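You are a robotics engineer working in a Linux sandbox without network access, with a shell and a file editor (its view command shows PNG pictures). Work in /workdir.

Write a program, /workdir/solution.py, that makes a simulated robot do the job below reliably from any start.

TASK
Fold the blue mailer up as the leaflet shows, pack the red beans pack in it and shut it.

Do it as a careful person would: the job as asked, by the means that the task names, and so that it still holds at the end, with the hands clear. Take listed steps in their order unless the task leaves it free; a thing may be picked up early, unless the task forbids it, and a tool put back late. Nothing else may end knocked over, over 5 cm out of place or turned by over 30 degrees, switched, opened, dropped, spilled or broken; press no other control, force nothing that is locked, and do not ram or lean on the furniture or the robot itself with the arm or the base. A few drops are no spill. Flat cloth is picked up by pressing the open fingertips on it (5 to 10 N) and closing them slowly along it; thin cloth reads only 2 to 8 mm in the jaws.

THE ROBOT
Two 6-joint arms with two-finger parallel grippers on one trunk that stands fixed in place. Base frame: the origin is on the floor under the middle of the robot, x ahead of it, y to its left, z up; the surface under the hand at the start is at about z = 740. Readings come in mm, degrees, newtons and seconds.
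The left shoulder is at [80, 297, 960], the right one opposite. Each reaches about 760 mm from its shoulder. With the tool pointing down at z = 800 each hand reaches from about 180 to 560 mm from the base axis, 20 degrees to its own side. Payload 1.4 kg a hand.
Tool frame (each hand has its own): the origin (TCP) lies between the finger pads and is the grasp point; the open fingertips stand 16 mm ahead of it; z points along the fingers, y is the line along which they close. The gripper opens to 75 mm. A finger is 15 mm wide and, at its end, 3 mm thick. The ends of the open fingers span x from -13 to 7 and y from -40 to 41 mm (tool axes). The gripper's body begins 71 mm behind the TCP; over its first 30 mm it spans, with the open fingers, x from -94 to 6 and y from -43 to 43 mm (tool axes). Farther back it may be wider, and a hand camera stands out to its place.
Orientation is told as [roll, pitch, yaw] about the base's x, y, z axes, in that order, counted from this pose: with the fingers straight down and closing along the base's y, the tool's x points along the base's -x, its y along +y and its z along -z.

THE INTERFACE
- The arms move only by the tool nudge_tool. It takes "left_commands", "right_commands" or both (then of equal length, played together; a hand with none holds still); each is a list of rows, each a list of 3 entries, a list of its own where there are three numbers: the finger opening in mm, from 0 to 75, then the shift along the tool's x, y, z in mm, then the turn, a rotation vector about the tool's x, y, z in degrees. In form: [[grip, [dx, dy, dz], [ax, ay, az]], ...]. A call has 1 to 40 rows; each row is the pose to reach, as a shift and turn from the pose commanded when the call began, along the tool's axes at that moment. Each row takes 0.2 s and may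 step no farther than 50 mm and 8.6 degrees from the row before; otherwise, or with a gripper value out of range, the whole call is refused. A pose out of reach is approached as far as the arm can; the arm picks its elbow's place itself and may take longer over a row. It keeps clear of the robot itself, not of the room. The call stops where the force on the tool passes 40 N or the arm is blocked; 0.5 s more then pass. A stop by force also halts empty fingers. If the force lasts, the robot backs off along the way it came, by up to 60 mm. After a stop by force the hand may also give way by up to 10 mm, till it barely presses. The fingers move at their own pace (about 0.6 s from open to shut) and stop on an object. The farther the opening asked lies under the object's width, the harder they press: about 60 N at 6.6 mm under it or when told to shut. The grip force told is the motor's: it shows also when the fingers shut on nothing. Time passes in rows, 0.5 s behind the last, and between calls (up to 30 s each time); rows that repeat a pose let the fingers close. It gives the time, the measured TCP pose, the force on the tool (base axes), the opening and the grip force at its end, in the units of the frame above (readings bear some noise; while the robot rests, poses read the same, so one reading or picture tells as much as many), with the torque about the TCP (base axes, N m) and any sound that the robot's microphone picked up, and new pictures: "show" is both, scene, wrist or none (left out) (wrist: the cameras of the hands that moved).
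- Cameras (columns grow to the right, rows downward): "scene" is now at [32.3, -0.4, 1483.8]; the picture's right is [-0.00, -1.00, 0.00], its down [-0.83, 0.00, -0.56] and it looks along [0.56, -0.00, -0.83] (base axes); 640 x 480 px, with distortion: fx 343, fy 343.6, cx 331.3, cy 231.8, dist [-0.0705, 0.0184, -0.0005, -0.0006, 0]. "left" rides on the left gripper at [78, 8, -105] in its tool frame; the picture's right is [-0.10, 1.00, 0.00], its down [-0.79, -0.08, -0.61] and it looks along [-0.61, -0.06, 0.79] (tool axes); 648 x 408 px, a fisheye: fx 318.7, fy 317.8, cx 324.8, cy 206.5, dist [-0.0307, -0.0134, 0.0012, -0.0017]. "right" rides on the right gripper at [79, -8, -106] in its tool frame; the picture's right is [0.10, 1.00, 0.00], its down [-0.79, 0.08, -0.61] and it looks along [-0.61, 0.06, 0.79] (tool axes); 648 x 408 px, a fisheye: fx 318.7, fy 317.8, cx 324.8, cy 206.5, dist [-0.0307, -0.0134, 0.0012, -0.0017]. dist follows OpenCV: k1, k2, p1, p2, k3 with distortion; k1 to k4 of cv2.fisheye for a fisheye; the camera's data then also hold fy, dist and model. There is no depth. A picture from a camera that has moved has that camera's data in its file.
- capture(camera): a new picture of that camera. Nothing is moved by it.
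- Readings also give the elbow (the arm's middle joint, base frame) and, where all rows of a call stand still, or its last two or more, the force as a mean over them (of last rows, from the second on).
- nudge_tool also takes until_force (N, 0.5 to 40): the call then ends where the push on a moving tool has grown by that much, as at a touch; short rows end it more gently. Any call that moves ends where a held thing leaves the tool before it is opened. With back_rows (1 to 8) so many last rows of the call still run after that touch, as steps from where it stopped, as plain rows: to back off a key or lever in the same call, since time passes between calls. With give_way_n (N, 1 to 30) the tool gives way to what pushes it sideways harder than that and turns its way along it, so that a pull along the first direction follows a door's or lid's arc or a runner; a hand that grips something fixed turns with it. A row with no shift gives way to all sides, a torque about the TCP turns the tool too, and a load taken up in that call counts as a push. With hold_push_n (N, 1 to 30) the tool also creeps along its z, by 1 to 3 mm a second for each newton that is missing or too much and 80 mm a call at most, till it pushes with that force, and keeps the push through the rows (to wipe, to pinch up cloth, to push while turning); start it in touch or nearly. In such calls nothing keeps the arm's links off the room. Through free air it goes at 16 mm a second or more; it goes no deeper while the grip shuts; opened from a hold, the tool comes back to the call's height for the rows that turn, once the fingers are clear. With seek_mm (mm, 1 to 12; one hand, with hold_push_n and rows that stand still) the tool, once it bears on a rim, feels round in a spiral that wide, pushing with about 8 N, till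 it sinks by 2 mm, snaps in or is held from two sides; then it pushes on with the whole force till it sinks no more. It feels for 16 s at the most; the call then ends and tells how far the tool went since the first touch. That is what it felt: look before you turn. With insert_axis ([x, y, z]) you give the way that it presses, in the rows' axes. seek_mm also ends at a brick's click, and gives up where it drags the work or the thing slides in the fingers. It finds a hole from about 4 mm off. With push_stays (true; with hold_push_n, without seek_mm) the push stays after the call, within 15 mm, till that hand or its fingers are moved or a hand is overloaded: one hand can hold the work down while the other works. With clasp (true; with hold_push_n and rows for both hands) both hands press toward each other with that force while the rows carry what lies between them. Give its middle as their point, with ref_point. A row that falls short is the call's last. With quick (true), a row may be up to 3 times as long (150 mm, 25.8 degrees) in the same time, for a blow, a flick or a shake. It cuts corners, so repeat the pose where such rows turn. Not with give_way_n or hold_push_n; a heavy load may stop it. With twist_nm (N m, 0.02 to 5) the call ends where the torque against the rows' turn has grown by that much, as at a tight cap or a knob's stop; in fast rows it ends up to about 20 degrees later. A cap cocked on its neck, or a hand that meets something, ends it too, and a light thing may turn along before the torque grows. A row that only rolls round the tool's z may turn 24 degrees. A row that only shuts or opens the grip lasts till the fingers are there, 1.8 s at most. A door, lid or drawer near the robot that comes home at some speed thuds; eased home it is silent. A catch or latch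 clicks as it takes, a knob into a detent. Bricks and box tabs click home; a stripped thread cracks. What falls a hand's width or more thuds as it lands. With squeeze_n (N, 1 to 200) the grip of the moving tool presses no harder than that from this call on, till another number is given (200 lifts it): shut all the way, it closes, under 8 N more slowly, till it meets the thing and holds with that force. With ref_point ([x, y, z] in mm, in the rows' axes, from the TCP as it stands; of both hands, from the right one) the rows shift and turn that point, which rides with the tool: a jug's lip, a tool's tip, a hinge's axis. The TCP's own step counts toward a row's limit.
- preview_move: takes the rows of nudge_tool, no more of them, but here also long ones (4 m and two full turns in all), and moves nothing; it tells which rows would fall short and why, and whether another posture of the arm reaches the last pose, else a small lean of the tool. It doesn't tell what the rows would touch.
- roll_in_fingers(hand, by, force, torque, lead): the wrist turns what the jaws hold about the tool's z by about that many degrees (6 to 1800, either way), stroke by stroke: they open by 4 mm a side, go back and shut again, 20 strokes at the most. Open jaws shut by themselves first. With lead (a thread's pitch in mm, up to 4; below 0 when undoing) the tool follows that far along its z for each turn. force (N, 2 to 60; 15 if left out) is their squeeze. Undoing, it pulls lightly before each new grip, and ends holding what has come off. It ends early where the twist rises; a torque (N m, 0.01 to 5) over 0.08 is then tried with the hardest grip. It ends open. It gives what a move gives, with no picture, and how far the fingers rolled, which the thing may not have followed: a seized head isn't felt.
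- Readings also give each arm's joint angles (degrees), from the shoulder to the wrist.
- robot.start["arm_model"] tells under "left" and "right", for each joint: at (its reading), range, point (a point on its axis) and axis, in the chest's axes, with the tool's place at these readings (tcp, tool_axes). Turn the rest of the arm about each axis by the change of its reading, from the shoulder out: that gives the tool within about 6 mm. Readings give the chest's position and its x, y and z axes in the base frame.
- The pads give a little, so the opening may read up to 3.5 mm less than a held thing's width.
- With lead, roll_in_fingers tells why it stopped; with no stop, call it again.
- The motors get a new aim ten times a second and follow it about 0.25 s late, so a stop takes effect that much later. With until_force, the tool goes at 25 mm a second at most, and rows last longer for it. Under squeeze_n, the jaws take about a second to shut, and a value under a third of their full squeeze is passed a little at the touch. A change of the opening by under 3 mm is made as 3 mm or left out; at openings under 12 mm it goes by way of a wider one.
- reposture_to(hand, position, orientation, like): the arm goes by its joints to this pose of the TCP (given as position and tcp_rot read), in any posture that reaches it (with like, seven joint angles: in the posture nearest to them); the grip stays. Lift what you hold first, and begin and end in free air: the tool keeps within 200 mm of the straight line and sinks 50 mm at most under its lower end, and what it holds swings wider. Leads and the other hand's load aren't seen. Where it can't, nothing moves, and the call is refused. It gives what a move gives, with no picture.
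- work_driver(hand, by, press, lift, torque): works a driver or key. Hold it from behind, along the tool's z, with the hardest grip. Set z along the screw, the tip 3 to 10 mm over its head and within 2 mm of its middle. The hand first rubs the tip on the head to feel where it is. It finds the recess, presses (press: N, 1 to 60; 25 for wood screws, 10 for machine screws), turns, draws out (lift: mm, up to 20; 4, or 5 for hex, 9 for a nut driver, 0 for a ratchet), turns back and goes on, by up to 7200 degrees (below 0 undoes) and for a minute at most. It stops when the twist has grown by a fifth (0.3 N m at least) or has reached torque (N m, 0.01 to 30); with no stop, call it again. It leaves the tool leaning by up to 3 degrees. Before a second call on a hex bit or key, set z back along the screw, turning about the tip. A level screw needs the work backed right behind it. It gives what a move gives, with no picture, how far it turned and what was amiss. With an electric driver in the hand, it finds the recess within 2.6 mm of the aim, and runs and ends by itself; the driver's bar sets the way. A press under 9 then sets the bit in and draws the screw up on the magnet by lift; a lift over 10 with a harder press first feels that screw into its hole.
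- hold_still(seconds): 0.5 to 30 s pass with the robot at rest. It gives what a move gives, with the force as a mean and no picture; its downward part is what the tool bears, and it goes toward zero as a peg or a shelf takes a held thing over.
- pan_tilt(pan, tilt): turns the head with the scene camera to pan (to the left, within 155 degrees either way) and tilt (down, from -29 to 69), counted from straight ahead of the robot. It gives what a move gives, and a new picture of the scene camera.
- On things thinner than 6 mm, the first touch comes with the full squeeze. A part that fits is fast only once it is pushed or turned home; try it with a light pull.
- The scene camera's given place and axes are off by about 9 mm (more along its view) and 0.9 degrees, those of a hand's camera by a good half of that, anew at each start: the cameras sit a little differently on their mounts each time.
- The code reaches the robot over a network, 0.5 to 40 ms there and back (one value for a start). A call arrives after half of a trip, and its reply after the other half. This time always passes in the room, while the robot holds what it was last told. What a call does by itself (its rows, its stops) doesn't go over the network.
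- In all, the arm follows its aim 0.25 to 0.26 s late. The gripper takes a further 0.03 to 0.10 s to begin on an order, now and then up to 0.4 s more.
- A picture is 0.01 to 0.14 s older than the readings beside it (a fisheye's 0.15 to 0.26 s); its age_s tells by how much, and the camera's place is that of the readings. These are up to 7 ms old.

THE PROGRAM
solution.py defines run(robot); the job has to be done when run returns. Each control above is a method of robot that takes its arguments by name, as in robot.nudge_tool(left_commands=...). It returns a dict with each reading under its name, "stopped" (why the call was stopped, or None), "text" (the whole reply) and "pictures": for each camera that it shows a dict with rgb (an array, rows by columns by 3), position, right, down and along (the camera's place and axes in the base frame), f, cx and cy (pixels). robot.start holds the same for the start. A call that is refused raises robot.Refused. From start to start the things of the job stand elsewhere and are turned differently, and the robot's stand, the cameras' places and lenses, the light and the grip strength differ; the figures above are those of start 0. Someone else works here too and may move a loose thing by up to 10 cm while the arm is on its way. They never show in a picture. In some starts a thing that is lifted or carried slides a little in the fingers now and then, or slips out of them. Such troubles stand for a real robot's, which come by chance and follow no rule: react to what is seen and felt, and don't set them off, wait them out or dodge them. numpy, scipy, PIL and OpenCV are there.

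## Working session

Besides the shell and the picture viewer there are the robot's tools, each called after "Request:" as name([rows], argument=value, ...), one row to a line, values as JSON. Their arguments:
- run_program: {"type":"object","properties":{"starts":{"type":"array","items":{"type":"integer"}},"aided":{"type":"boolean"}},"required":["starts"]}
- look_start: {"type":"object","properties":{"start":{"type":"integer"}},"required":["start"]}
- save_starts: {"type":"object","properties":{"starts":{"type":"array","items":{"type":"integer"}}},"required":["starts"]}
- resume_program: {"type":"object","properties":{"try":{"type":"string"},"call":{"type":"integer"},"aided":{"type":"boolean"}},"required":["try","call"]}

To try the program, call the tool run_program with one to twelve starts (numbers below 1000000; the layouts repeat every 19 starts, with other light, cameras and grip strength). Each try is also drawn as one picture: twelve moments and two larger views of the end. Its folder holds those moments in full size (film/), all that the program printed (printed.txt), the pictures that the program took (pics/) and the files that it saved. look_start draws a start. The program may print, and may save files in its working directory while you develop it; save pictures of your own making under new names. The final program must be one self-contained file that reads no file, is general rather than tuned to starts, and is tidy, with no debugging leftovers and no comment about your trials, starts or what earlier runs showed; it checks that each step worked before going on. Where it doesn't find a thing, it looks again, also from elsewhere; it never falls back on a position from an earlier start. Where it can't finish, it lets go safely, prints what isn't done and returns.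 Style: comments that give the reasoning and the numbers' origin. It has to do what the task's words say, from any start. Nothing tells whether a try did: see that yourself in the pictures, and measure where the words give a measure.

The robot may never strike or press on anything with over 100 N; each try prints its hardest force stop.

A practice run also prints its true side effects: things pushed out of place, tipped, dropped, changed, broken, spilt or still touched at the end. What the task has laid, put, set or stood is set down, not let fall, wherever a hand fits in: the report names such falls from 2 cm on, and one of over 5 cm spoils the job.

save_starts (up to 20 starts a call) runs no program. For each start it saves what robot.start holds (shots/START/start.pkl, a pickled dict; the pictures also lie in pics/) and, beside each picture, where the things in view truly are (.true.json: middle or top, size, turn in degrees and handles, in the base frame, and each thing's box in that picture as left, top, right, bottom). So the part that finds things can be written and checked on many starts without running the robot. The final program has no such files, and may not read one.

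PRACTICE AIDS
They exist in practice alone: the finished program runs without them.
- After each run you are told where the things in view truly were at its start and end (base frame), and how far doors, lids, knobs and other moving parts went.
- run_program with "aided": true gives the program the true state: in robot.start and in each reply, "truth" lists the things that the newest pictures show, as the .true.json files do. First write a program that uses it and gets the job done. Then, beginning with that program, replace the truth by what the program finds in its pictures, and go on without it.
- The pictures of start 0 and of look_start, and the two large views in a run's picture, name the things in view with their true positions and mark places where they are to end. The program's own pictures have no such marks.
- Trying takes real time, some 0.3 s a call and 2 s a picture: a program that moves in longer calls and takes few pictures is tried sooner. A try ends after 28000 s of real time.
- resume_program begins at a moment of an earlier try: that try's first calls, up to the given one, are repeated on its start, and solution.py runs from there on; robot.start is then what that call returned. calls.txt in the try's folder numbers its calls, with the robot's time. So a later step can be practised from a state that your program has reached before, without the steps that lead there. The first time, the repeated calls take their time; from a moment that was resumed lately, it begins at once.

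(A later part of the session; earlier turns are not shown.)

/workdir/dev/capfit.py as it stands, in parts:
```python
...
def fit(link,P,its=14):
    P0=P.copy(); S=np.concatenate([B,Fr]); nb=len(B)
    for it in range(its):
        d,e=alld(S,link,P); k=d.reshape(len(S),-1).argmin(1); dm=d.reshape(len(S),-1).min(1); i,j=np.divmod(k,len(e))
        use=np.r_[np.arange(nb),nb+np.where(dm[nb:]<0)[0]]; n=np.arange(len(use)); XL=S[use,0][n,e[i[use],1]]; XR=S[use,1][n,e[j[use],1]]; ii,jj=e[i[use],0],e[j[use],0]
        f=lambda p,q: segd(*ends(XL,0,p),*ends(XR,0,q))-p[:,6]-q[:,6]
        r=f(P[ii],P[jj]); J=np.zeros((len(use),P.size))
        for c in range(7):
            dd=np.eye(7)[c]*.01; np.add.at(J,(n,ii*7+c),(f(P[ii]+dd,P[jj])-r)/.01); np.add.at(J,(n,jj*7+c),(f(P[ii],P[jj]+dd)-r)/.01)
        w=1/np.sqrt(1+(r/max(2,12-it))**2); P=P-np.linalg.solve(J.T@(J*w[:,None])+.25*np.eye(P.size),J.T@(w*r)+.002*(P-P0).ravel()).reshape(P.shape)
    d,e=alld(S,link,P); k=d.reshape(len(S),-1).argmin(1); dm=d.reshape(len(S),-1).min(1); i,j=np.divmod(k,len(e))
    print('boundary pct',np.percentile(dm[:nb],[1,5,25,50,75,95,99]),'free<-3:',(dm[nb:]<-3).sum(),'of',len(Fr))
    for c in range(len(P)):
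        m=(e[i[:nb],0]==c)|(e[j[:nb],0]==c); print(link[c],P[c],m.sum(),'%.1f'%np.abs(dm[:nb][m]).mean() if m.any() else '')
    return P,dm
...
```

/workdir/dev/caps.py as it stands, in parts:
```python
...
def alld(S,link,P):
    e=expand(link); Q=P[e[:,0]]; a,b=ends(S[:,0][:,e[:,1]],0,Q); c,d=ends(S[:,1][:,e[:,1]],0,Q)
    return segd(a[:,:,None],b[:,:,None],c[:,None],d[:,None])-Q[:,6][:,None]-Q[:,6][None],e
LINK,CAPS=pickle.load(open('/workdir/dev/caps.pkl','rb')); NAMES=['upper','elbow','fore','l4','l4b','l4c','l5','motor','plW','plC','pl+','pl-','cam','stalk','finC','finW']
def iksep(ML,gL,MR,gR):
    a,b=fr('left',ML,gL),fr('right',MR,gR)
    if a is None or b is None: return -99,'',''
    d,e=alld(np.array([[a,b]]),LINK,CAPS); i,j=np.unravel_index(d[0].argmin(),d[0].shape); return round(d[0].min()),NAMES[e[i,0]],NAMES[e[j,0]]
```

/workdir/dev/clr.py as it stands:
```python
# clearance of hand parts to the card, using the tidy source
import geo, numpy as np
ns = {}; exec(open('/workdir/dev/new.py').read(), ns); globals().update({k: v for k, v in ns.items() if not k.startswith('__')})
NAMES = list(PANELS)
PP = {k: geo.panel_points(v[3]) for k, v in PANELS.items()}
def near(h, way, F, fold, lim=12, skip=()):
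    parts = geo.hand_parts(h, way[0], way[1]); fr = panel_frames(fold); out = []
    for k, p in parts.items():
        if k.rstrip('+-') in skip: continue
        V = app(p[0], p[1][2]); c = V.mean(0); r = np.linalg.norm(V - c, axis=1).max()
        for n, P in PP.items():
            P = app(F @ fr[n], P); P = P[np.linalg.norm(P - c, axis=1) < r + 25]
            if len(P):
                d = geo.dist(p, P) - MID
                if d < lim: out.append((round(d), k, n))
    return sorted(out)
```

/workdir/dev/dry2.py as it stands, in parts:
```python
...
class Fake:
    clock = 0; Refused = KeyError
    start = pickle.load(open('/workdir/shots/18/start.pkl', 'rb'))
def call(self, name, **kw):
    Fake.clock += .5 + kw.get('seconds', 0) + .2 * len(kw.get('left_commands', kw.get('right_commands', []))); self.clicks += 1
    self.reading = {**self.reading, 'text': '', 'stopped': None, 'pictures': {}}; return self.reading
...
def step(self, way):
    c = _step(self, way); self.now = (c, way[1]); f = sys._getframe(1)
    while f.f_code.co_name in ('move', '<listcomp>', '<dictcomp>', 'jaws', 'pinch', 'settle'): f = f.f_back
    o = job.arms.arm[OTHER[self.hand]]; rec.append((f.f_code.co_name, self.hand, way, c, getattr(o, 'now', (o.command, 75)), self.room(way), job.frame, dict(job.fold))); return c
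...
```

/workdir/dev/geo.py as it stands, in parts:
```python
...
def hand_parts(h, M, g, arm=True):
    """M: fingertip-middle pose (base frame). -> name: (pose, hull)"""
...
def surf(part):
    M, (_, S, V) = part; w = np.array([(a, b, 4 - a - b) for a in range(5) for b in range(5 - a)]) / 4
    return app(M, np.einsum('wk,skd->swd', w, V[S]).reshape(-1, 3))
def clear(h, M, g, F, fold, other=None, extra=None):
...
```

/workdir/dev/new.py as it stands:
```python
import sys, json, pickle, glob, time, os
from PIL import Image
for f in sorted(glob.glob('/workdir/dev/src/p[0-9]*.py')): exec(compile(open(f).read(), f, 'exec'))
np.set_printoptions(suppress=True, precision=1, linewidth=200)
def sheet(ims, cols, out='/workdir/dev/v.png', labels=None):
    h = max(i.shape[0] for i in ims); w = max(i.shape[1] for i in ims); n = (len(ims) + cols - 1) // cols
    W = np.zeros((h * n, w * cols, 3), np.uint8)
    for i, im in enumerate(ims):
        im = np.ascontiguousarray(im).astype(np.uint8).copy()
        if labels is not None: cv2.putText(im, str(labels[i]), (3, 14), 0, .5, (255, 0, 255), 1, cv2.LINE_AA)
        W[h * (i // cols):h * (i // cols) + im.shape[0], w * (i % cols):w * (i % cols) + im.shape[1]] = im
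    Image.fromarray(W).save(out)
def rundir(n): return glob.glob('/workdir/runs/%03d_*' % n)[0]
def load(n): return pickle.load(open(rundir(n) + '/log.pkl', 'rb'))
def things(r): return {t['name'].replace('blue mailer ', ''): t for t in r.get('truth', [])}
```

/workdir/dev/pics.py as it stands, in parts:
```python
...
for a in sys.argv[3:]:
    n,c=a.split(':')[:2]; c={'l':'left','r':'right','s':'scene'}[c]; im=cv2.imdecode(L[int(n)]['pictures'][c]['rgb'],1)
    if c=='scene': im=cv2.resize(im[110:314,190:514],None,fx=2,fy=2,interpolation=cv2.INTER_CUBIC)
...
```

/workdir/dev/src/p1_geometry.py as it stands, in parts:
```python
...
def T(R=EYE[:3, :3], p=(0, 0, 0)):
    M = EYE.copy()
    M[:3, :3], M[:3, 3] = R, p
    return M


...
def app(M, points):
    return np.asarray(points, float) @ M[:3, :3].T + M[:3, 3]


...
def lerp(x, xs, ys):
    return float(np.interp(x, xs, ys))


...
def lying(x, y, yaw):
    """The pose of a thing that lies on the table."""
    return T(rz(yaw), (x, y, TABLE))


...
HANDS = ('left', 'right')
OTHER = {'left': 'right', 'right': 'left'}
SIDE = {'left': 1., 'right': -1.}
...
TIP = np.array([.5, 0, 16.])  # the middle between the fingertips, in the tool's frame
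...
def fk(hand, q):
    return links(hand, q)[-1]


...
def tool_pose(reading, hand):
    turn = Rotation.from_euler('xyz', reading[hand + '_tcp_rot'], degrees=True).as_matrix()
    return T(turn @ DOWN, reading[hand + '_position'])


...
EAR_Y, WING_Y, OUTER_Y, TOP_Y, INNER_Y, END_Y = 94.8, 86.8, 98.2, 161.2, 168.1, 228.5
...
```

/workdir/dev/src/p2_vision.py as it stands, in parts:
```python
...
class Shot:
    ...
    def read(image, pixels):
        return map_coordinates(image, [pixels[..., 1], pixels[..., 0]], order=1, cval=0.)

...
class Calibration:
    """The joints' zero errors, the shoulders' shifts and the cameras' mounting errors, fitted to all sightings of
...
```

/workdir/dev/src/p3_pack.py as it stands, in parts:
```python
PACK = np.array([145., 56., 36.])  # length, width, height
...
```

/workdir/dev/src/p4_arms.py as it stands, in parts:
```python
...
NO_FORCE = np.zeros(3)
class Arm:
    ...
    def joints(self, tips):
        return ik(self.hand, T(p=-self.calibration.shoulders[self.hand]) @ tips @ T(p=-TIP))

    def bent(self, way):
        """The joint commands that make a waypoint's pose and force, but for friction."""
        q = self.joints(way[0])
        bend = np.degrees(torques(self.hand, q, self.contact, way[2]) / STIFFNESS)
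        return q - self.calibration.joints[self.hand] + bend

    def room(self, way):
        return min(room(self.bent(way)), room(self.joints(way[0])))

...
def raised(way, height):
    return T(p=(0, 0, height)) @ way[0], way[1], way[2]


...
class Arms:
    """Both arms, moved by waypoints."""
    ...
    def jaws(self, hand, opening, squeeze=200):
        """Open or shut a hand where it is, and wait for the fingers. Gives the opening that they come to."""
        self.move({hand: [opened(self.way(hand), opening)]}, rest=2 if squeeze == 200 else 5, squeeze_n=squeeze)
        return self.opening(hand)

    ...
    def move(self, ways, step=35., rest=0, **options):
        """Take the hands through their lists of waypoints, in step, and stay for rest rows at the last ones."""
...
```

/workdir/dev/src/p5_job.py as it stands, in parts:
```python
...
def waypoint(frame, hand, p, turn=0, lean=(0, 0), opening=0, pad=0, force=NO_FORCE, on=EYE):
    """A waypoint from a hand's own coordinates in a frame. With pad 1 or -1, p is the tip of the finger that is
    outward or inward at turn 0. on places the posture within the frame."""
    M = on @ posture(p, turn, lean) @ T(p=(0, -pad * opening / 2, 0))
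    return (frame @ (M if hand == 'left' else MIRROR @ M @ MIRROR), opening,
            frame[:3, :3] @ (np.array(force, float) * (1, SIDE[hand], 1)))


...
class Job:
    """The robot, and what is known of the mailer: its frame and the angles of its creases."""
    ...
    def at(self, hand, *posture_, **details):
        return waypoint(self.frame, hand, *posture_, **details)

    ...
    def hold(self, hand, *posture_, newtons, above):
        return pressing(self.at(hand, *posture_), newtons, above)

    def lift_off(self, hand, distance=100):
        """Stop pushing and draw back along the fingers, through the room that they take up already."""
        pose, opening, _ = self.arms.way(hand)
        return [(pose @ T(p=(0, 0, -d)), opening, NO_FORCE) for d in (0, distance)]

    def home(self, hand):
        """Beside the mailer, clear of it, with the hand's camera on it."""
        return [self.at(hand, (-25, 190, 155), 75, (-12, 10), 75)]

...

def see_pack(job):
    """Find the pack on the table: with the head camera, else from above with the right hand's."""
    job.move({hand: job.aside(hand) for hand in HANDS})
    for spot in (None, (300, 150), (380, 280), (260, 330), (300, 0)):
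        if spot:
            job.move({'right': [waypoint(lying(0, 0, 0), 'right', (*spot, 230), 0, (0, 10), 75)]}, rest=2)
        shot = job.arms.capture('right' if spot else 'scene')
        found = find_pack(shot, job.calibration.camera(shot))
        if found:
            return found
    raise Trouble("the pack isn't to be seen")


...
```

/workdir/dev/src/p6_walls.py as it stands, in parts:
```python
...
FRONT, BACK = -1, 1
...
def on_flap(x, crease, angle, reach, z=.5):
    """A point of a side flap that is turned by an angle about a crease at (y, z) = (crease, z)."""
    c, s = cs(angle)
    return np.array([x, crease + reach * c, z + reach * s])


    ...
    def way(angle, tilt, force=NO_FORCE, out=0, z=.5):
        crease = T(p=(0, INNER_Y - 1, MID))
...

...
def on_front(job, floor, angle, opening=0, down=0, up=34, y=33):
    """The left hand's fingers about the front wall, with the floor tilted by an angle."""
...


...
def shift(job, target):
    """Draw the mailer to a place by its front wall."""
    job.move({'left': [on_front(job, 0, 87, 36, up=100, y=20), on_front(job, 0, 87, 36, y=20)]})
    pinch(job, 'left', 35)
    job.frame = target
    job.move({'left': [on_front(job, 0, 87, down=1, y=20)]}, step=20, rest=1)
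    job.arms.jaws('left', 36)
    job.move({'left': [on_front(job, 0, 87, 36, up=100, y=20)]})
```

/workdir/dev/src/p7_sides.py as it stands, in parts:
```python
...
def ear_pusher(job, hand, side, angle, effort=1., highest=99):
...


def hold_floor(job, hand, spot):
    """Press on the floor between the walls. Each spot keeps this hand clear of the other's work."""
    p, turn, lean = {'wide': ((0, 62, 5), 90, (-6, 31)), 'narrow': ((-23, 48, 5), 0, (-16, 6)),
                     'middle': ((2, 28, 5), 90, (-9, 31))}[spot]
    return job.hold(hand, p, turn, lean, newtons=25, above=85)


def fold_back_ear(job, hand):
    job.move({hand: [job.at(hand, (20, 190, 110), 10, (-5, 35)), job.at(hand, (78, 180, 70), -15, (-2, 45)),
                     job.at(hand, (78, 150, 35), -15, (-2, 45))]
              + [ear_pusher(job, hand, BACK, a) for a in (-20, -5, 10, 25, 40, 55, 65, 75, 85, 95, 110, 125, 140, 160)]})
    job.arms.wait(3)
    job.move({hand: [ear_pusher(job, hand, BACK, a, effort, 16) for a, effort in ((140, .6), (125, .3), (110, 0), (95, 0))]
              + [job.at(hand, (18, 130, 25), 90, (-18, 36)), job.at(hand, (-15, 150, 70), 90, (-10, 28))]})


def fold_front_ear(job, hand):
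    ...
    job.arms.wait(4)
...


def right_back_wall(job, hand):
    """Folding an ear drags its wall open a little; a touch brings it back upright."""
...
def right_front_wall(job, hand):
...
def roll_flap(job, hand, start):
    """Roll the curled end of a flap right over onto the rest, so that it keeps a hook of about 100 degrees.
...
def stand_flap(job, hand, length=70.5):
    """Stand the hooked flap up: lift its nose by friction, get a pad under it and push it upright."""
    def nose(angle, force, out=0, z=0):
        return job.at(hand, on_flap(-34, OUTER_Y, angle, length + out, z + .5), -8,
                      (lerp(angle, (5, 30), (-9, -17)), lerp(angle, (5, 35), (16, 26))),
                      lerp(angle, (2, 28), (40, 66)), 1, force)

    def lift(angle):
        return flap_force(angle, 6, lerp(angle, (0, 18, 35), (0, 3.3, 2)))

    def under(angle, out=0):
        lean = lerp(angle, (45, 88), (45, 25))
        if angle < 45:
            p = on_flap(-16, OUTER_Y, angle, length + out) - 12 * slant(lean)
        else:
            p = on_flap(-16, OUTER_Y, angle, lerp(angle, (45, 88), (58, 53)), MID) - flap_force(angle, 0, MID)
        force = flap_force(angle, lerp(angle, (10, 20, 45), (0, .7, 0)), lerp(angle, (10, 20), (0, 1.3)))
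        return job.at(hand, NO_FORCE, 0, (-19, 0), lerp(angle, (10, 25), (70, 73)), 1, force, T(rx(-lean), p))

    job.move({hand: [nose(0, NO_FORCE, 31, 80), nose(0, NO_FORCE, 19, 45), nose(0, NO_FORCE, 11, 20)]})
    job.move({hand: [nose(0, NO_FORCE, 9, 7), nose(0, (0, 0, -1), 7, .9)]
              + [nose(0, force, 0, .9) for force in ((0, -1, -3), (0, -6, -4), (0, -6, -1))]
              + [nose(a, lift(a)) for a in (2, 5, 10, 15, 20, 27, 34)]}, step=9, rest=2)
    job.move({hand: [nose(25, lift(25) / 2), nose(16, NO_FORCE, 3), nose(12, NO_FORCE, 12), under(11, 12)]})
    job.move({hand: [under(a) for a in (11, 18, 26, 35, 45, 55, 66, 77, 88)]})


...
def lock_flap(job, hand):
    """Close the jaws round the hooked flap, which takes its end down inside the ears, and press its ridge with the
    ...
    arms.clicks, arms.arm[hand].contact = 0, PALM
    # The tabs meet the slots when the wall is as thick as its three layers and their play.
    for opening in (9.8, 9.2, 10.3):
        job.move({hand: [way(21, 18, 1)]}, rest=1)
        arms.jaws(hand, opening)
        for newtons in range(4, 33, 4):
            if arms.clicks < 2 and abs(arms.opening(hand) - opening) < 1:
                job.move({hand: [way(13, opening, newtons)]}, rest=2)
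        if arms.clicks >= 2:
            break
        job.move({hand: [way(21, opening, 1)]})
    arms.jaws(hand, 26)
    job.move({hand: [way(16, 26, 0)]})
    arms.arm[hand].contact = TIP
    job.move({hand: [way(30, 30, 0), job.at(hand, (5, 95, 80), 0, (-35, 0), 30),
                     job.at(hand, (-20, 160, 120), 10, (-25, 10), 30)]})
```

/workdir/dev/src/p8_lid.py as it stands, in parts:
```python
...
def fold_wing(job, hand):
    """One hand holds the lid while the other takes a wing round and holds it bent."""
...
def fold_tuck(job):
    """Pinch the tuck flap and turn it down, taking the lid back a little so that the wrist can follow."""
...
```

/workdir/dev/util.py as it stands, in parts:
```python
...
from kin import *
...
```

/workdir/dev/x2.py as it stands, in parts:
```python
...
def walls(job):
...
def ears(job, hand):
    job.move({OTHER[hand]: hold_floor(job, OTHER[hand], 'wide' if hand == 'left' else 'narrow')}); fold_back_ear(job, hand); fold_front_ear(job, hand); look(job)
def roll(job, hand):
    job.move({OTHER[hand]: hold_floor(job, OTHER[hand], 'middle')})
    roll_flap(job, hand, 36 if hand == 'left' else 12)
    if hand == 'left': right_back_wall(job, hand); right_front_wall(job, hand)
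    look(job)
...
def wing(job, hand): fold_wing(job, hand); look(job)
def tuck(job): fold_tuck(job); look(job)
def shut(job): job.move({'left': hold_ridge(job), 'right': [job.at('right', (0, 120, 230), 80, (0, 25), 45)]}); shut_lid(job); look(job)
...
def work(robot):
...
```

```bash
cd /workdir/dev && ls /workdir/runs/072_start9; python3 - <<'E'
exec(open('/workdir/dev/clr.py').read())
from caps import iksep
L={d['n']:d for d in pickle.load(open('/workdir/runs/072_start9/log.pkl','rb'))}
a=L[96]['state']['arm']; s=L[96]['state']
job=type('J',(),{})()
c=Calibration(); c.joints.update(s['joints']); c.shoulders.update(s['shoulders'])
print(s['joints'], s['shoulders'])
A={h:Arm(h,L[96],c) for h in HANDS}
F=s['job']['frame']
wl=a['left']['way']; cl=fk('left',A['left'].bent(wl)); print('left cmd',cl[:3,3], 'q', A['left'].bent(wl), 'meas', L[96]['left_joint angles'], L[97]['left_joint angles'])
job.at=lambda h,*p,**k: waypoint(F,h,*p,**k)
for w in [job.at('right', (78, 180, 70), -15, (-2, 45)), job.at('right', (78, 150, 35), -15, (-2, 45))]+[ear_pusher(job,'right',BACK,x) for x in (-20,-5,10,25,40)]:
    print(iksep(cl,0,fk('right',A['right'].bent(w)),0), iksep(tool_pose(L[96],'left'),0,fk('right',A['right'].bent(w)),0), near('left',wl,F,s['job']['fold'],12,('tip',)))
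print(L[97]['stopped']); print({k:round(v) for k,v in s['job']['fold'].items()})
S = np.vstack([geo.surf(p) for p in geo.hand_parts('left', cl @ T(p=TIP), 0).values()]); print('beam', np.max([S[:, 0] - 150, 787 - S[:, 2], S[:, 2] - 850], 0).min())
E
```

```text
calls.txt
film
film.png
log.pkl
pics
printed.txt
solution.py
trace.txt
{'left': array([-0.4, -0.9,  1.6, -0.3, -2.4,  0.8]), 'right': array([-0.2, -0.1,  0.3, -2.2, -0.1, -0.1])} {'left': array([ 9.6,  4.3, -0.1]), 'right': array([-7.5, -0.5,  1. ])}
left cmd [284.7 146.2 720.9] q [ 34.4  34.1 127.9  15.7  97.7  30.6] meas [34.7, 28.9, 0.0, 124.6, 11.7, 96.1, 31.5] [34.6, 28.1, 0.0, 124.1, 11.9, 96.0, 31.5]
(191, 'l4', 'finC') (178, 'pl+', 'finC') [(9, 'plate', 'left front ear')]
(184, 'l4', 'finC') (166, 'pl+', 'finC') [(9, 'plate', 'left front ear')]
(165, 'pl+', 'finC') (157, 'finW', 'finC') [(9, 'plate', 'left front ear')]
(163, 'pl+', 'finC') (157, 'finW', 'finC') [(9, 'plate', 'left front ear')]
(157, 'pl+', 'finC') (155, 'finW', 'finC') [(9, 'plate', 'left front ear')]
(152, 'pl+', 'finC') (150, 'finW', 'finC') [(9, 'plate', 'left front ear')]
(148, 'pl+', 'finC') (147, 'finW', 'finC') [(9, 'plate', 'left front ear')]
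stopped in row 20 (left hand): the force on the tool passed its limit at 40 N (the readings are from after the stop); the commanded pose is now the measured one
{'back': 79, 'left back ear': 88, 'left front ear': 89, 'left inner': 39, 'left outer': 0, 'left top': 2, 'left wing': 0, 'lid': 0, 'right inner': 12, 'front': 80, 'right back ear': -13, 'right front ear': -1, 'right outer': 0, 'right top': 1, 'right wing': 0, 'tuck': 1}
beam 14.79044792937458
```

```bash
cd /workdir/dev && nproc && cat > dry3.py <<'E'
# dry run with card clearance.  import: exec(open('dry3.py').read()); rec = dry((x,y,yaw), code, fold)
exec(open('/workdir/dev/clr.py').read())
from caps import iksep, fr as capfr, alld, LINK, CAPS
class Fake:
    clock = 0; Refused = KeyError
    start = pickle.load(open('/workdir/shots/18/start.pkl', 'rb'))
def _call(self, name, **kw):
    Fake.clock += .5 + kw.get('seconds', 0) + .2 * len(kw.get('left_commands', kw.get('right_commands', []))); self.clicks += 1
    self.reading = {**self.reading, 'text': '', 'stopped': None, 'pictures': {}}; return self.reading
Arms.call = _call; Arms.lag = lambda s, h: np.zeros(3); Arms.opening = lambda s, h: 2.3 if s.way(h)[1] == 0 else s.way(h)[1]; Arms.tips = lambda s, h: s.way(h)[0]
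rec = []; _step = Arm.step_to
def _rstep(self, way):
    c = _step(self, way); self.now = (c, way[1]); f = sys._getframe(1)
    while f.f_code.co_name in ('move', '<listcomp>', '<dictcomp>', 'jaws', 'pinch', 'settle'): f = f.f_back
    o = job.arms.arm[OTHER[self.hand]]; rec.append(('%s:%d' % (f.f_code.co_name, f.f_lineno), self.hand, way, c, getattr(o, 'now', (o.command, 75)), self.room(way), job.frame)); return c
Arm.step_to = _rstep
def dry(place, code, fold={}):
    global job
    rec.clear(); Fake.clock = 0; job = ns['job'] = Job(Fake()); job.frame = lying(*place); job.fold = dict(fold)
    for h in HANDS: a = job.arms.arm[h]; a.way = job.home(h)[0]; a.command = a.way[0] @ T(p=-TIP)
    ns['see_pack'] = lambda job: (lying(510, -220, 0), PACK)
    try: exec(code, ns)
    except Trouble as e: import traceback; print(traceback.format_exc()[-500:])
    return list(rec)
def beam_gap(h, c, g):
    S = np.vstack([geo.surf(p) for p in geo.hand_parts(h, c @ T(p=TIP), g).values()])
    return min(np.max([S[:, 0] - 150, 787 - S[:, 2], S[:, 2] - 850], 0).min(), np.maximum(np.hypot(S[:, 0] - 60, S[:, 1] - 300 * SIDE[h]) - 58, S[:, 2] - 1010).min())
def both(**kw): return {h + ' ' + k.replace('_', ' '): v for h in HANDS for k, v in kw.items()}
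def one(h, **kw): return {h + ' ' + k.replace('_', ' '): v for k, v in kw.items()}
def report(rec, folds, ignore=(), lim=8, everything=False):
    groups = {}
    for r in rec: groups.setdefault((r[0], r[1]), []).append(r)
    for (name, h), rs in groups.items():
        sep = [iksep(r[3], r[2][1], *r[4])[0] if h == 'left' else iksep(*r[4], r[3], r[2][1])[0] for r in rs]
        beam = [beam_gap(h, r[3], r[2][1]) for r in rs]; J = [r[5] for r in rs]
        tab = [min(app(p[0], p[1][2])[:, 2].min() for k, p in geo.hand_parts(h, r[2][0], r[2][1]).items() if k[:3] != 'tip') - 740 for r in rs]
        worst = {}
        for i, r in enumerate(rs):
            for fold in folds:
                for d, k, n in near(h, r[2], r[6], fold, lim):
                    k = k.rstrip('+-')
                    if not any(k in parts.split() and any(p in n for p in panels.split(',')) for parts, panels in ignore) and d < worst.get((k, n), (99,))[0]: worst[k, n] = (d, i)
        bad = ' '.join('%s%.0f@%d' % (t, min(a), np.argmin(a)) for t, a, l in (('J', J, 5), ('other', sep, 22), ('beam', beam, 22), ('table', tab, 5)) if min(a) < l or everything)
        bad += ''.join(' %s/%s %d@%d' % (*k, *v) for k, v in sorted(worst.items(), key=lambda x: x[1])[:6])
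        if bad: print(name, h[0], 'n%d' % len(rs), bad)
E
cat > hopt.py <<'E'
exec(open('/workdir/dev/dry3.py').read())
from multiprocessing import Pool
W = [dict(front=80, back=78, lid=-3), dict(front=90, back=90, lid=5)]
LE = one('left', front_ear=88, back_ear=88); RE = one('right', front_ear=88, back_ear=88); LOCK = one('left', outer=90, top=80, inner=99)
CASES = {
 'a': ('right', 'fold_back_ear(job,"left"); fold_front_ear(job,"left")', {}, 18),
 'b': ('left', 'fold_back_ear(job,"right"); fold_front_ear(job,"right")', LE, 18),
 'c': ('right', 'roll_flap(job,"left",36); right_back_wall(job,"left"); right_front_wall(job,"left"); stand_flap(job,"left"); lock_flap(job,"left")', {**LE, **RE}, 25),
 'd': ('left', 'roll_flap(job,"right",12); stand_flap(job,"right"); lock_flap(job,"right")', {**LE, **RE, **LOCK}, 25)}
case = sys.argv[1]; holder, code, extra, N = CASES[case]; worker = OTHER[holder]
PLACES = [(372, 48, -2), (386, 62, 2), (372, 62, 2), (386, 48, -2)]
PATHS = []
for pl in PLACES[:2]:
    rs = [r for r in dry(pl, code) if r[1] == worker and not (r[0].startswith('lock') and r[2][2][2] < -3)]
    PATHS.append(np.array([capfr(worker, r[3], r[2][1]) for r in rs[::2]]))
arm = job.arms.arm[holder]
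def terms(v):
    p, turn, lean = (v[0], v[1], 5), v[2], v[3:5]; J, B, S, C = [], [], [], []
    for i, pl in enumerate(PLACES):
        F = lying(*pl); w = waypoint(F, holder, p, turn, lean); wp = (w[0], 0, np.array([0, 0, -N])); J += [arm.room(wp), arm.room(raised(w, 85))]
        if min(J) < 0: return min(J), 0, 0, 0, ''
        c = fk(holder, arm.bent(wp))
        if i in (0, 2): B.append(beam_gap(holder, c, 0))
        if i < 2:
            a = np.broadcast_to(capfr(holder, c, 0), PATHS[i].shape); S.append(alld(np.stack([a, PATHS[i]] if holder == 'left' else [PATHS[i], a], 1), LINK, CAPS)[0].min())
            for f in W:
                for z in ((0, 25, 55) if i == 0 else (0,)): C += [x for x in near(holder, raised(w, z), F, {**f, **extra}, 20, ('tip',)) if x[2] != 'floor']
    C = min(C, default=(20, '', '')); return min(J), min(B), min(S), C[0], C[1:]
def score(v):
    J, B, S, C, _ = terms(v); t = np.array([(J - 3) / 6, (B - 15) / 15, (S - 10) / 25, C / 10]); return np.minimum(t, 1.5).min() + .03 * np.minimum(t, 1.5).sum() - max(v[1] - (62 if case in 'ab' else 45), 0) / 20 - max(np.hypot(*v[3:5]) - 33, 0) / 10
rng = np.random.default_rng(0)
with Pool() as P:
    X = rng.uniform((-25, 0, -30, -25, -5), (25, 65, 120, 15, 35), (300, 5)); X[0] = (0, 62, 90, -6, 31); X[1] = (-23, 48, 0, -16, 6); X[2] = (2, 28, 90, -9, 31); Y = np.array(P.map(score, X))
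    for it in range(5):
        top = X[np.argsort(-Y)[:8]]; Z = np.round(np.repeat(top, 12, 0) + rng.normal(size=(96, 5)) * (5, 6, 10, 4, 4) * .8 ** it); X = np.vstack([X, Z]); Y = np.r_[Y, P.map(score, Z)]
for i in [*np.argsort(-Y)[:4], 0, 1, 2]: print(case, X[i], '%.2f' % Y[i], [round(t) if not isinstance(t, (tuple, str)) else t for t in terms(X[i])])
E
export OMP_NUM_THREADS=1; time python3 hopt.py d
```

```text
2
d [ 33.  27.  95. -26.  20.] 0.54 [38, 80, 42, 4, ('plate', 'front')]
d [ 30.  21.  94. -24.  21.] 0.54 [40, 84, 39, 4, ('plate', 'lid')]
d [ 31.  23.  93. -25.  20.] 0.53 [39, 83, 37, 4, ('plate', 'front')]
d [ 29.  26.  92. -24.  19.] 0.53 [40, 87, 36, 4, ('plate', 'front')]
d [ 0. 62. 90. -6. 31.] -2.05 [40, 100, 93, -13, ('base+', 'left inner')]
d [-23.  48.   0. -16.   6.] -0.67 [46, 18, 50, -6, ('base+', 'lid')]
d [ 2. 28. 90. -9. 31.] -0.69 [41, 92, 74, -8, ('j5', 'tuck')]
real	0m24.939s
user	0m45.968s
sys	0m0.953s
```

```bash
cd /workdir/dev && python3 - <<'E'
s=open('hopt.py').read()
s=s.replace("C += [x for x in near(holder, raised(w, z), F, {**f, **extra}, 20, ('tip',)) if x[2] != 'floor']","C += [(x[0] + (6 if x[1] not in ('j5', 'fore') and x[2].split()[-1] in ('lid', 'wing', 'tuck') else 2 if x[2] == 'front' else 0), *x[1:]) for x in near(holder, raised(w, z), F, {**f, **extra}, 20, ('tip',)) if x[2] != 'floor']").replace("dict(front=90, back=90, lid=5)","dict(front=89, back=89, lid=5)").replace("range(5):\n        top","range(7):\n        top")
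open('hopt.py','w').write(s)
E
export OMP_NUM_THREADS=1; for c in a b c d; do python3 hopt.py $c; done
```

```text
a [ 32.  57.  92. -23.  22.] 1.17 [54, 99, 48, 10, ('plate', 'lid')]
a [ 33.  57.  95. -24.  22.] 1.06 [53, 94, 48, 9, ('plate', 'right front ear')]
a [ 32.  54.  94. -23.  23.] 1.06 [54, 97, 49, 9, ('plate', 'lid')]
a [ 32.  53.  96. -23.  23.] 1.06 [54, 96, 48, 9, ('plate', 'lid')]
a [ 0. 62. 90. -6. 31.] -0.48 [54, 118, 88, -6, ('j5', 'tuck')]
a [-23.  48.   0. -16.   6.] 0.31 [49, 30, 33, 2, ('base+', 'lid')]
a [ 2. 28. 90. -9. 31.] 0.03 [58, 115, 52, -1, ('j5', 'tuck')]
b [ 27.  35.  96. -21.  25.] 0.85 [38, 92, 45, 7, ('j5', 'tuck')]
b [-12.  56.  94.  -9.  16.] 0.85 [44, 108, 40, 7, ('j5', 'tuck')]
b [ 27.  29.  96. -21.  25.] 0.85 [39, 93, 39, 7, ('j5', 'tuck')]
b [ 26.  32.  95. -21.  24.] 0.85 [39, 93, 39, 7, ('j5', 'tuck')]
b [ 0. 62. 90. -6. 31.] -0.48 [41, 119, 76, -6, ('base-', 'left front ear')]
b [-23.  48.   0. -16.   6.] -0.31 [47, 28, 40, -4, ('j5', 'tuck')]
b [ 2. 28. 90. -9. 31.] -0.48 [42, 113, 56, -6, ('j5', 'tuck')]
c [ 28.  21.  95. -21.  25.] 1.17 [58, 92, 52, 10, ('plate', 'front')]
c [ 28.  18.  94. -21.  25.] 1.17 [59, 94, 49, 10, ('j5', 'tuck')]
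c [ 27.  21.  96. -20.  24.] 1.17 [59, 93, 48, 10, ('j5', 'tuck')]
c [ 28.  20.  92. -21.  24.] 1.16 [60, 97, 47, 10, ('j5', 'tuck')]
c [ 0. 62. 90. -6. 31.] -1.33 [53, 99, 105, -6, ('base+', 'right front ear')]
c [-23.  48.   0. -16.   6.] 0.16 [49, 21, 46, 2, ('base+', 'lid')]
c [ 2. 28. 90. -9. 31.] 0.03 [57, 94, 75, -1, ('j5', 'tuck')]
d [ 33.  35.  95. -24.  20.] 1.17 [39, 85, 50, 10, ('j5', 'tuck')]
d [ 37.  36.  94. -26.  20.] 1.06 [38, 83, 51, 9, ('plate', 'lid')]
d [ 33.  36.  92. -25.  20.] 1.06 [38, 85, 51, 9, ('plate', 'front')]
d [ 35.  38.  94. -26.  20.] 1.06 [37, 81, 53, 9, ('plate', 'front')]
d [ 0. 62. 90. -6. 31.] -2.05 [40, 100, 93, -13, ('base+', 'left inner')]
d [-23.  48.   0. -16.   6.] -0.47 [46, 18, 50, -4, ('j5', 'tuck')]
d [ 2. 28. 90. -9. 31.] -0.48 [41, 92, 74, -6, ('j5', 'tuck')]
```

```bash
cd /workdir/dev && sed -i 's|- max(np.hypot(\*v\[3:5\]) - 33, 0) / 10|- max(np.hypot(*v[3:5]) - 33, 0) / 10 - max(v[0] - 0, 0) / 25|; s|X\[0\] = (0, 62, 90, -6, 31)|X[0] = (-12, 45, 94, -9, 16)|; s|X\[1\] = (-23, 48, 0, -16, 6)|X[1] = (0, 40, 94, -14, 16)|; s|X\[2\] = (2, 28, 90, -9, 31)|X[2] = (30, 38, 94, -23, 22)|' hopt.py; export OMP_NUM_THREADS=1; for c in a b c d; do python3 hopt.py $c; done
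```

```text
a [-16.  62.  94.  -6.  21.] 0.86 [55, 111, 49, 7, ('base+', 'front')]
a [-17.  61.  96.  -5.  20.] 0.85 [53, 110, 45, 7, ('base+', 'front')]
a [-17.  60.  98.  -5.  20.] 0.85 [53, 107, 44, 7, ('base+', 'front')]
a [-15.  58. 100.  -6.  18.] 0.84 [52, 104, 34, 7, ('base+', 'front')]
a [-12.  45.  94.  -9.  16.] 0.30 [52, 111, 15, 6, ('plate', 'front')]
a [  0.  40.  94. -14.  16.] 0.05 [57, 107, 9, 3, ('plate', 'front')]
a [ 30.  38.  94. -23.  22.] -0.33 [58, 98, 28, 9, ('plate', 'front')]
b [-11.  57.  96.  -9.  13.] 0.94 [46, 107, 32, 8, ('base-', 'front')]
b [-12.  53.  96.  -9.  16.] 0.84 [44, 104, 38, 7, ('base-', 'front')]
b [-12.  54.  96.  -9.  15.] 0.84 [45, 105, 36, 7, ('base-', 'front')]
b [-12.  57.  94. -10.  14.] 0.84 [45, 106, 35, 7, ('base-', 'front')]
b [-12.  45.  94.  -9.  16.] 0.73 [46, 108, 30, 6, ('plate', 'front')]
b [  0.  40.  94. -14.  16.] 0.42 [44, 106, 24, 3, ('plate', 'front')]
b [ 30.  38.  94. -23.  22.] -0.25 [38, 91, 38, 8, ('j5', 'tuck')]
c [-13.  43.  88.  -8.  18.] 0.95 [52, 99, 37, 8, ('base+', 'front')]
c [-16.  44.  92.  -6.  16.] 0.94 [48, 103, 30, 8, ('base+', 'front')]
c [-14.  45.  90.  -8.  20.] 0.85 [55, 95, 45, 7, ('plate', 'front')]
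c [-13.  43.  88.  -8.  20.] 0.85 [55, 97, 44, 7, ('j5', 'tuck')]
c [-12.  45.  94.  -9.  16.] 0.73 [52, 97, 31, 6, ('plate', 'front')]
c [  0.  40.  94. -14.  16.] 0.42 [57, 94, 30, 3, ('plate', 'front')]
c [ 30.  38.  94. -23.  22.] -0.14 [56, 93, 58, 9, ('plate', 'front')]
d [-12.  44.  91. -10.  16.] 0.84 [45, 91, 36, 7, ('base-', 'front')]
d [-10.  44.  96.  -9.  15.] 0.84 [46, 92, 35, 7, ('j5', 'tuck')]
d [-13.  45.  95.  -9.  15.] 0.84 [45, 91, 34, 7, ('base-', 'front')]
d [-11.  43.  95.  -9.  15.] 0.84 [46, 93, 34, 7, ('plate', 'front')]
d [-12.  45.  94.  -9.  16.] 0.74 [45, 93, 37, 6, ('plate', 'front')]
d [  0.  40.  94. -14.  16.] 0.43 [43, 89, 37, 3, ('plate', 'front')]
d [ 30.  38.  94. -23.  22.] -0.24 [37, 84, 59, 8, ('j5', 'tuck')]
```

```bash
cd /workdir/dev
python3 - <<'E'
import re
p='/workdir/dev/src/p7_sides.py'; s=open(p).read()
a=s.index('def hold_floor'); b=s.index('def fold_back_ear')
s=s[:a]+'''def hold_floor(job, hand, y, newtons):
    """Press on the floor between the walls. So turned, the hand clears them, the lid and the other hand's work."""
    return job.hold(hand, (-13, y, 5), 93, (-8, 17), newtons=newtons, above=85)


'''+s[b:]
s=s.replace('''    def nose(angle, force, out=0, z=0):
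        return job.at(hand, on_flap(-34, OUTER_Y, angle, length + out, z + .5), -8,
                      (lerp(angle, (5, 30), (-9, -17)), lerp(angle, (5, 35), (16, 26))),
                      lerp(angle, (2, 28), (40, 66)), 1, force)
''','''    def nose(angle, force, out=0, z=0):
        opening = max(lerp(angle, (2, 28), (40, 66)), lerp(z, (7, 45), (40, 68)))  # the hook stays between the fingers
        return job.at(hand, on_flap(-34, OUTER_Y, angle, length + out, z + .5), -8,
                      (lerp(angle, (5, 30), (-9, -17)), lerp(angle, (5, 35), (16, 26))), opening, 1, force)
''')
s=s.replace('''    job.move({hand: [nose(0, NO_FORCE, 31, 80), nose(0, NO_FORCE, 19, 45), nose(0, NO_FORCE, 11, 20)]})
''','''    job.move({hand: [nose(0, NO_FORCE, 22, z) for z in (100, 80, 45)] + [nose(0, NO_FORCE, 12, 20)]})
''')
s=s.replace('''        if arms.clicks >= 2:
            break
        job.move({hand: [way(21, opening, 1)]})
    arms.jaws(hand, 26)
''','''        if arms.clicks >= 2:
            job.move({hand: [way(12, opening, 2)]})
            break
        job.move({hand: [way(21, opening, 1)]})
    arms.jaws(hand, 26)
''')
open(p,'w').write(s)
p='/workdir/dev/src/p6_walls.py'; s=open(p).read()
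s=s.replace('''    job.move({'left': [on_front(job, 0, 87, down=1, y=20)]}, step=20, rest=1)
    job.arms.jaws('left', 36)
    job.move({'left': [on_front(job, 0, 87, 36, up=100, y=20)]})
''','''    pose, _, force = on_front(job, 0, 87, down=1, y=20)
    job.move({'left': [(pose, 0, force)]}, step=20, rest=1)
    for _ in range(3):  # pull harder till the table's friction is made up for
        lag = job.arms.lag('left') * (1, 1, 0)
        if np.linalg.norm(lag) > 2.5:
            force = force + .25 * lag
            job.move({'left': [(pose, 0, force)]}, rest=1)
    job.move({'left': [(pose, 0, NO_FORCE)]})
    job.arms.jaws('left', 36)
    job.move({'left': [on_front(job, 0, 87, 36, up=100, y=20)]})
''')
open(p,'w').write(s)
p='/workdir/dev/x2.py'; s=open(p).read()
s=s.replace("hold_floor(job, OTHER[hand], 'wide' if hand == 'left' else 'narrow')","hold_floor(job, OTHER[hand], 60, 18)").replace("""def roll(job, hand):
    job.move({OTHER[hand]: hold_floor(job, OTHER[hand], 'middle')})""","""def roll(job, hand):
    job.move({OTHER[hand]: hold_floor(job, OTHER[hand], 45, 18)})""").replace("hold_floor(job, OTHER[hand], 'middle')","hold_floor(job, OTHER[hand], 45, 25)")
open(p,'w').write(s)
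E
cat > chk.py <<'E'
exec(open('/workdir/dev/dry3.py').read())
W = [dict(front=80, back=78, lid=-3), dict(front=89, back=89, lid=5)]; W2 = [dict(front=85, back=84, lid=-3), dict(front=89, back=89, lid=5)]
LE = one('left', front_ear=88, back_ear=88); RE = one('right', front_ear=88, back_ear=88); LL = one('left', outer=90, top=80, inner=99); RL = one('right', outer=90, top=80, inner=99)
HOME = '; job.move({h: job.lift_off(h, 100 if job.arms.way(h)[2].any() else 0) + job.home(h) for h in HANDS})'
B = (379, 55, 0); FL = one('left', inner=40); w = lambda W, *d: [{**f, **{k: v for x in d for k, v in x.items()}} for f in W]
FING = 'tip fing base'
C = {
 'earsL': (B, 'job.move({"right": hold_floor(job,"right",60,18)}); fold_back_ear(job,"left"); fold_front_ear(job,"left")', w(W, FL), [(FING, 'left front ear,left back ear,floor')]),
 'earsR': (B, 'job.move({"left": hold_floor(job,"left",60,18)}); fold_back_ear(job,"right"); fold_front_ear(job,"right")', w(W, FL, LE), [(FING, 'right front ear,right back ear,floor')]),
 'rollL': (B, 'job.move({"right": hold_floor(job,"right",45,18)}); roll_flap(job,"left",36); right_back_wall(job,"left"); right_front_wall(job,"left")', w(W, LE, RE), [('tip', 'left,floor')]),
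 'standL': (B, 'job.move({"right": hold_floor(job,"right",45,25)}); stand_flap(job,"left")', w(W2, LE, RE, one('left', inner=87, top=11)), [('tip', 'floor')]),
 'lockL': (B, 'job.move({"right": hold_floor(job,"right",45,25)}); stand_flap(job,"left"); rec.clear(); lock_flap(job,"left")', w(W2, LE, RE, LL), [(FING + ' plate', 'left inner,left top,left outer,floor')]),
 'rollR': (B, 'job.move({"left": hold_floor(job,"left",45,18)}); roll_flap(job,"right",12)', w(W2, LE, RE, LL), [('tip', 'right,floor')]),
 'standR': (B, 'job.move({"left": hold_floor(job,"left",45,25)}); stand_flap(job,"right")', w(W2, LE, RE, LL, one('right', inner=87, top=11)), [('tip', 'floor')]),
 'lockR': (B, 'job.move({"left": hold_floor(job,"left",45,25)}); stand_flap(job,"right"); rec.clear(); lock_flap(job,"right")', w(W2, LE, RE, LL, RL), [(FING + ' plate', 'right inner,right top,right outer,floor')]),
 'wingR': (B, 'fold_wing(job,"right")', w(W2, LE, RE, LL, RL), [(FING, 'right wing,lid,tuck')]),
 'wingL': (B, 'fold_wing(job,"left")', w(W2, LE, RE, LL, RL, one('right', wing=92)), [(FING, 'left wing,lid,tuck')]),
 'tuck': (B, 'fold_tuck(job)', w(W2, LE, RE, LL, RL, both(wing=92)), [(FING, 'tuck')]),
}
ns['rec'] = rec
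for k in sys.argv[1:] or C:
    print('--', k); pl, code, folds, ig = C[k]; report(dry(pl, code + HOME), folds, ig, 4)
E
python3 chk.py
```

```text
-- earsL
fold_back_ear:40 l n46  base/left wing -8@29 plate/left inner -1@21 plate/left wing 0@45 fing/left wing 1@28 plate/lid 1@45
fold_back_ear:44 l n7  plate/left front ear 2@2
fold_front_ear:49 l n19  base/front 1@18 fing/front 2@18
-- earsR
fold_back_ear:40 r n46  base/right wing -8@29 plate/right wing -1@45 fing/right wing 1@28 plate/lid 1@45
fold_back_ear:44 r n7  plate/right front ear 2@2
fold_front_ear:49 r n19  base/front 1@18 fing/front 2@18
-- rollL
roll_flap:91 l n9  base/left wing -4@8 plate/left wing -1@8
roll_flap:92 l n8  base/left wing -2@0 plate/left wing -1@0
roll_flap:93 l n12  base/left wing -3@6 plate/left wing -1@6
right_back_wall:61 l n12  fing/left wing -8@11 base/left wing -5@10 tip/lid -4@10 fing/lid 1@10
right_back_wall:63 l n10  fing/left wing -7@0 base/left wing -5@0 tip/lid -4@0 fing/lid 1@0
right_front_wall:72 l n16  tip/front -4@15
right_front_wall:73 l n14  tip/front -2@0 fing/front 4@1
-- standL
<module>:1 r n37 other14@21
stand_flap:116 l n16  base/left wing -7@14
stand_flap:117 l n16  base/left wing -5@9 tip/left inner -3@13 fing/left inner -1@2 tip/left top -1@3 plate/left wing -1@8 base/left inner 2@2
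stand_flap:120 l n7  base/left wing -3@1 tip/left inner -2@0 plate/left wing 2@1 tip/left top 2@6
stand_flap:121 l n9  base/tuck -8@7 tip/left inner -4@2 fing/left inner -4@4 base/lid -4@8 plate/tuck -3@8 base/left wing -2@8
<module>:1 l n22 other16@6 base/tuck -7@0 base/lid -4@0 plate/tuck -3@0 base/left wing -2@0 tip/left front ear 2@0
-- lockL
lock_flap:137 l n6  base/tuck -7@0 base/lid -6@0 base/left wing -3@0 tip/left front ear 0@2 tip/left back ear 1@5 plate/tuck 3@0
lock_flap:140 l n9  base/tuck -4@1 base/lid -4@3 base/left wing -3@3 tip/left back ear 1@0 plate/tuck 2@2 plate/lid 3@5
lock_flap:145 l n1  base/left wing -1@0 base/lid -1@0 base/left front ear 2@0 fing/left back ear 2@0 fing/left front ear 2@0 tip/left back ear 2@0
lock_flap:146 r n14 other2@6
lock_flap:150 l n1  base/left wing -1@0 base/lid -1@0
lock_flap:151 l n1  base/left wing -2@0 base/lid -1@0 base/left front ear 2@0 fing/left back ear 2@0 fing/left front ear 2@0 tip/left back ear 2@0
lock_flap:156 l n1  base/left wing -1@0 base/lid -1@0 base/left front ear 2@0 fing/left back ear 2@0 fing/left front ear 2@0 tip/left back ear 2@0
lock_flap:159 l n1  base/left wing -1@0 base/lid -1@0 plate/left front ear 3@0
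lock_flap:160 l n1  base/left wing -1@0 base/lid -1@0
lock_flap:162 l n6  base/left wing -2@0 base/lid -2@0 base/tuck -2@2 plate/left wing 4@0 plate/tuck 4@1
-- rollR
roll_flap:91 r n11  base/right wing -4@10 plate/right wing -1@10
roll_flap:92 r n8  base/right wing -2@0 plate/right wing -1@0
roll_flap:93 r n12  base/right wing -3@6 plate/right wing -1@6
-- standR
<module>:1 l n37 other12@21
stand_flap:116 r n16  base/right wing -7@14
stand_flap:117 r n16  base/right wing -5@9 tip/right inner -3@13 fing/right inner -1@2 tip/right top -1@3 plate/right wing -1@8 base/right inner 2@2
stand_flap:120 r n7  base/right wing -4@1 tip/right inner -2@0 plate/right wing 2@1 tip/right top 2@6
stand_flap:121 r n9  base/tuck -8@7 tip/right inner -4@2 base/lid -4@8 fing/right inner -3@4 plate/tuck -3@8 base/right wing -2@8
<module>:1 r n22 other13@6 base/tuck -7@0 base/lid -4@0 plate/tuck -3@0 base/right wing -2@0 tip/right front ear 3@0
-- lockR
lock_flap:137 r n6  base/tuck -7@0 base/lid -6@0 base/right wing -3@0 tip/right front ear 0@2 tip/right back ear 1@5 plate/tuck 3@0
lock_flap:140 r n9  base/tuck -4@1 base/lid -4@3 base/right wing -3@3 tip/right back ear 1@0 plate/tuck 2@2 plate/lid 3@5
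lock_flap:145 r n1  base/lid -1@0 base/right wing -1@0 base/right front ear 2@0 fing/right back ear 2@0 fing/right front ear 2@0 tip/right back ear 2@0
lock_flap:146 l n14 other7@5
lock_flap:150 r n1  base/lid -1@0 base/right wing -1@0
lock_flap:151 r n1  base/right wing -2@0 base/lid -1@0 base/right front ear 2@0 fing/right back ear 2@0 fing/right front ear 2@0 tip/right back ear 2@0
lock_flap:156 r n1  base/lid -1@0 base/right wing -1@0 base/right front ear 2@0 fing/right back ear 2@0 fing/right front ear 2@0 tip/right back ear 2@0
lock_flap:159 r n1  base/lid -1@0 base/right wing -1@0 plate/right front ear 3@0
lock_flap:160 r n1  base/lid -1@0 base/right wing -1@0
lock_flap:162 r n6  base/lid -2@0 base/right wing -2@0 base/tuck -2@2 plate/right wing 4@0 plate/tuck 4@1
-- wingR
-- wingL
-- tuck
fold_tuck:52 l n20  tip/left top -1@15 tip/left outer -1@15 tip/left inner 2@15
fold_tuck:54 r n14  fing/lid -4@13 tip/lid -3@13 plate/right wing -2@13
fold_tuck:57 r n4  tip/lid 3@0
<module>:1 l n20  tip/left outer -1@0 tip/left top -1@0 tip/left inner 2@0
```

```bash
cd /workdir/dev && for d in /workdir/runs/06[2-9]_* /workdir/runs/07*; do if [ -f $d/trace.txt ]; then echo $(basename $d) $(grep -n "P(\|M(" $d/trace.txt | grep "scan\|survey\|see_pack\|take_pack" | sed 's/^[0-9]*:\([0-9]*\) [0-9]* \([a-z_]*\).*| /\1 \2 /' | sed 's/ [a-z]*=[-0-9]*//g' | head -4 | cut -c1-70); fi; done | cut -c1-250
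```

```text
062_start1
062_start12 1 scan M(370 148 741)-27 t0 P(538 -183 758)-120 t0
062_start4 1 scan M(366 226 741)-16 t0 P(355 -133 758)52 t0
062_start9 1 scan M(250 99 741)4 t0 P(463 -103 758)135 t0 14 take_pack P(462 -104 758)135 t0
064_start1 1 scan M(235 17 741)-5 t0 P(430 -180 758)-151 t0 17 jaws P(429 -179 758)-151 t0
064_start12 1 scan M(370 148 741)-27 t0 P(538 -183 758)-120 t0 180 jaws P(516 -209 758)-179 t0
064_start4 1 scan M(366 226 741)-16 t0 P(355 -133 758)52 t0 12 jaws P(353 -132 758)53 t0
065_start12
066_start12
067_start12
068_start4
069_start1 1 scan M(235 17 741)-5 t0 P(430 -180 758)-151 t0
069_start12 1 scan M(370 148 741)-27 t0 P(538 -183 758)-120 t0 12 jaws P(538 -182 758)-120 t0
069_start15 1 scan M(471 140 741)16 t0 P(515 -162 758)-169 t0
069_start6 1 scan M(401 187 741)30 t0 P(488 -203 758)-96 t0 12 jaws P(487 -203 758)-95 t0
070_start0 1 scan M(393 253 741)8 t0 P(492 -127 758)-146 t0 12 jaws P(492 -128 758)-146 t0
070_start16 1 scan M(404 290 741)-26 t0 P(386 -95 758)2 t0 12 jaws P(386 -97 758)2 t0
070_start2 1 scan M(304 165 741)12 t0 P(460 -93 758)-95 t0 10 take_pack P(501 -139 758)-95 t0 11 see_pack P(513 -151 758)-97 t0
070_start5 1 scan M(416 208 741)31 t0 P(451 -107 758)145 t0 12 jaws P(451 -108 758)145 t0
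070_start7 1 scan M(409 271 741)15 t0 P(489 -102 758)51 t0 12 jaws P(488 -100 758)52 t0
070_start9 1 scan M(250 99 741)4 t0 P(463 -103 758)135 t0 12 jaws P(463 -104 758)135 t0
071_start0 1 scan M(393 253 741)8 t0 P(492 -127 758)-146 t0 12 jaws P(492 -128 758)-146 t0
071_start2 1 scan M(304 165 741)12 t0 P(460 -93 758)-95 t0 12 jaws P(458 -93 758)-95 t0
071_start5 1 scan M(416 208 741)31 t0 P(451 -107 758)145 t0 12 jaws P(451 -108 758)145 t0
071_start7 1 scan M(409 271 741)15 t0 P(489 -102 758)51 t0 12 jaws P(488 -101 758)51 t0
071_start9 1 scan M(250 99 741)4 t0 P(463 -103 758)135 t0 12 jaws P(463 -104 758)135 t0
072_start2 1 scan M(304 165 741)12 t0 P(460 -93 758)-95 t0 12 jaws P(458 -93 758)-95 t0
072_start7 1 scan M(409 271 741)15 t0 P(489 -102 758)51 t0 12 jaws P(488 -101 758)52 t0
072_start9 1 scan M(250 99 741)4 t0 P(463 -103 758)135 t0 12 jaws P(463 -104 758)135 t0
```

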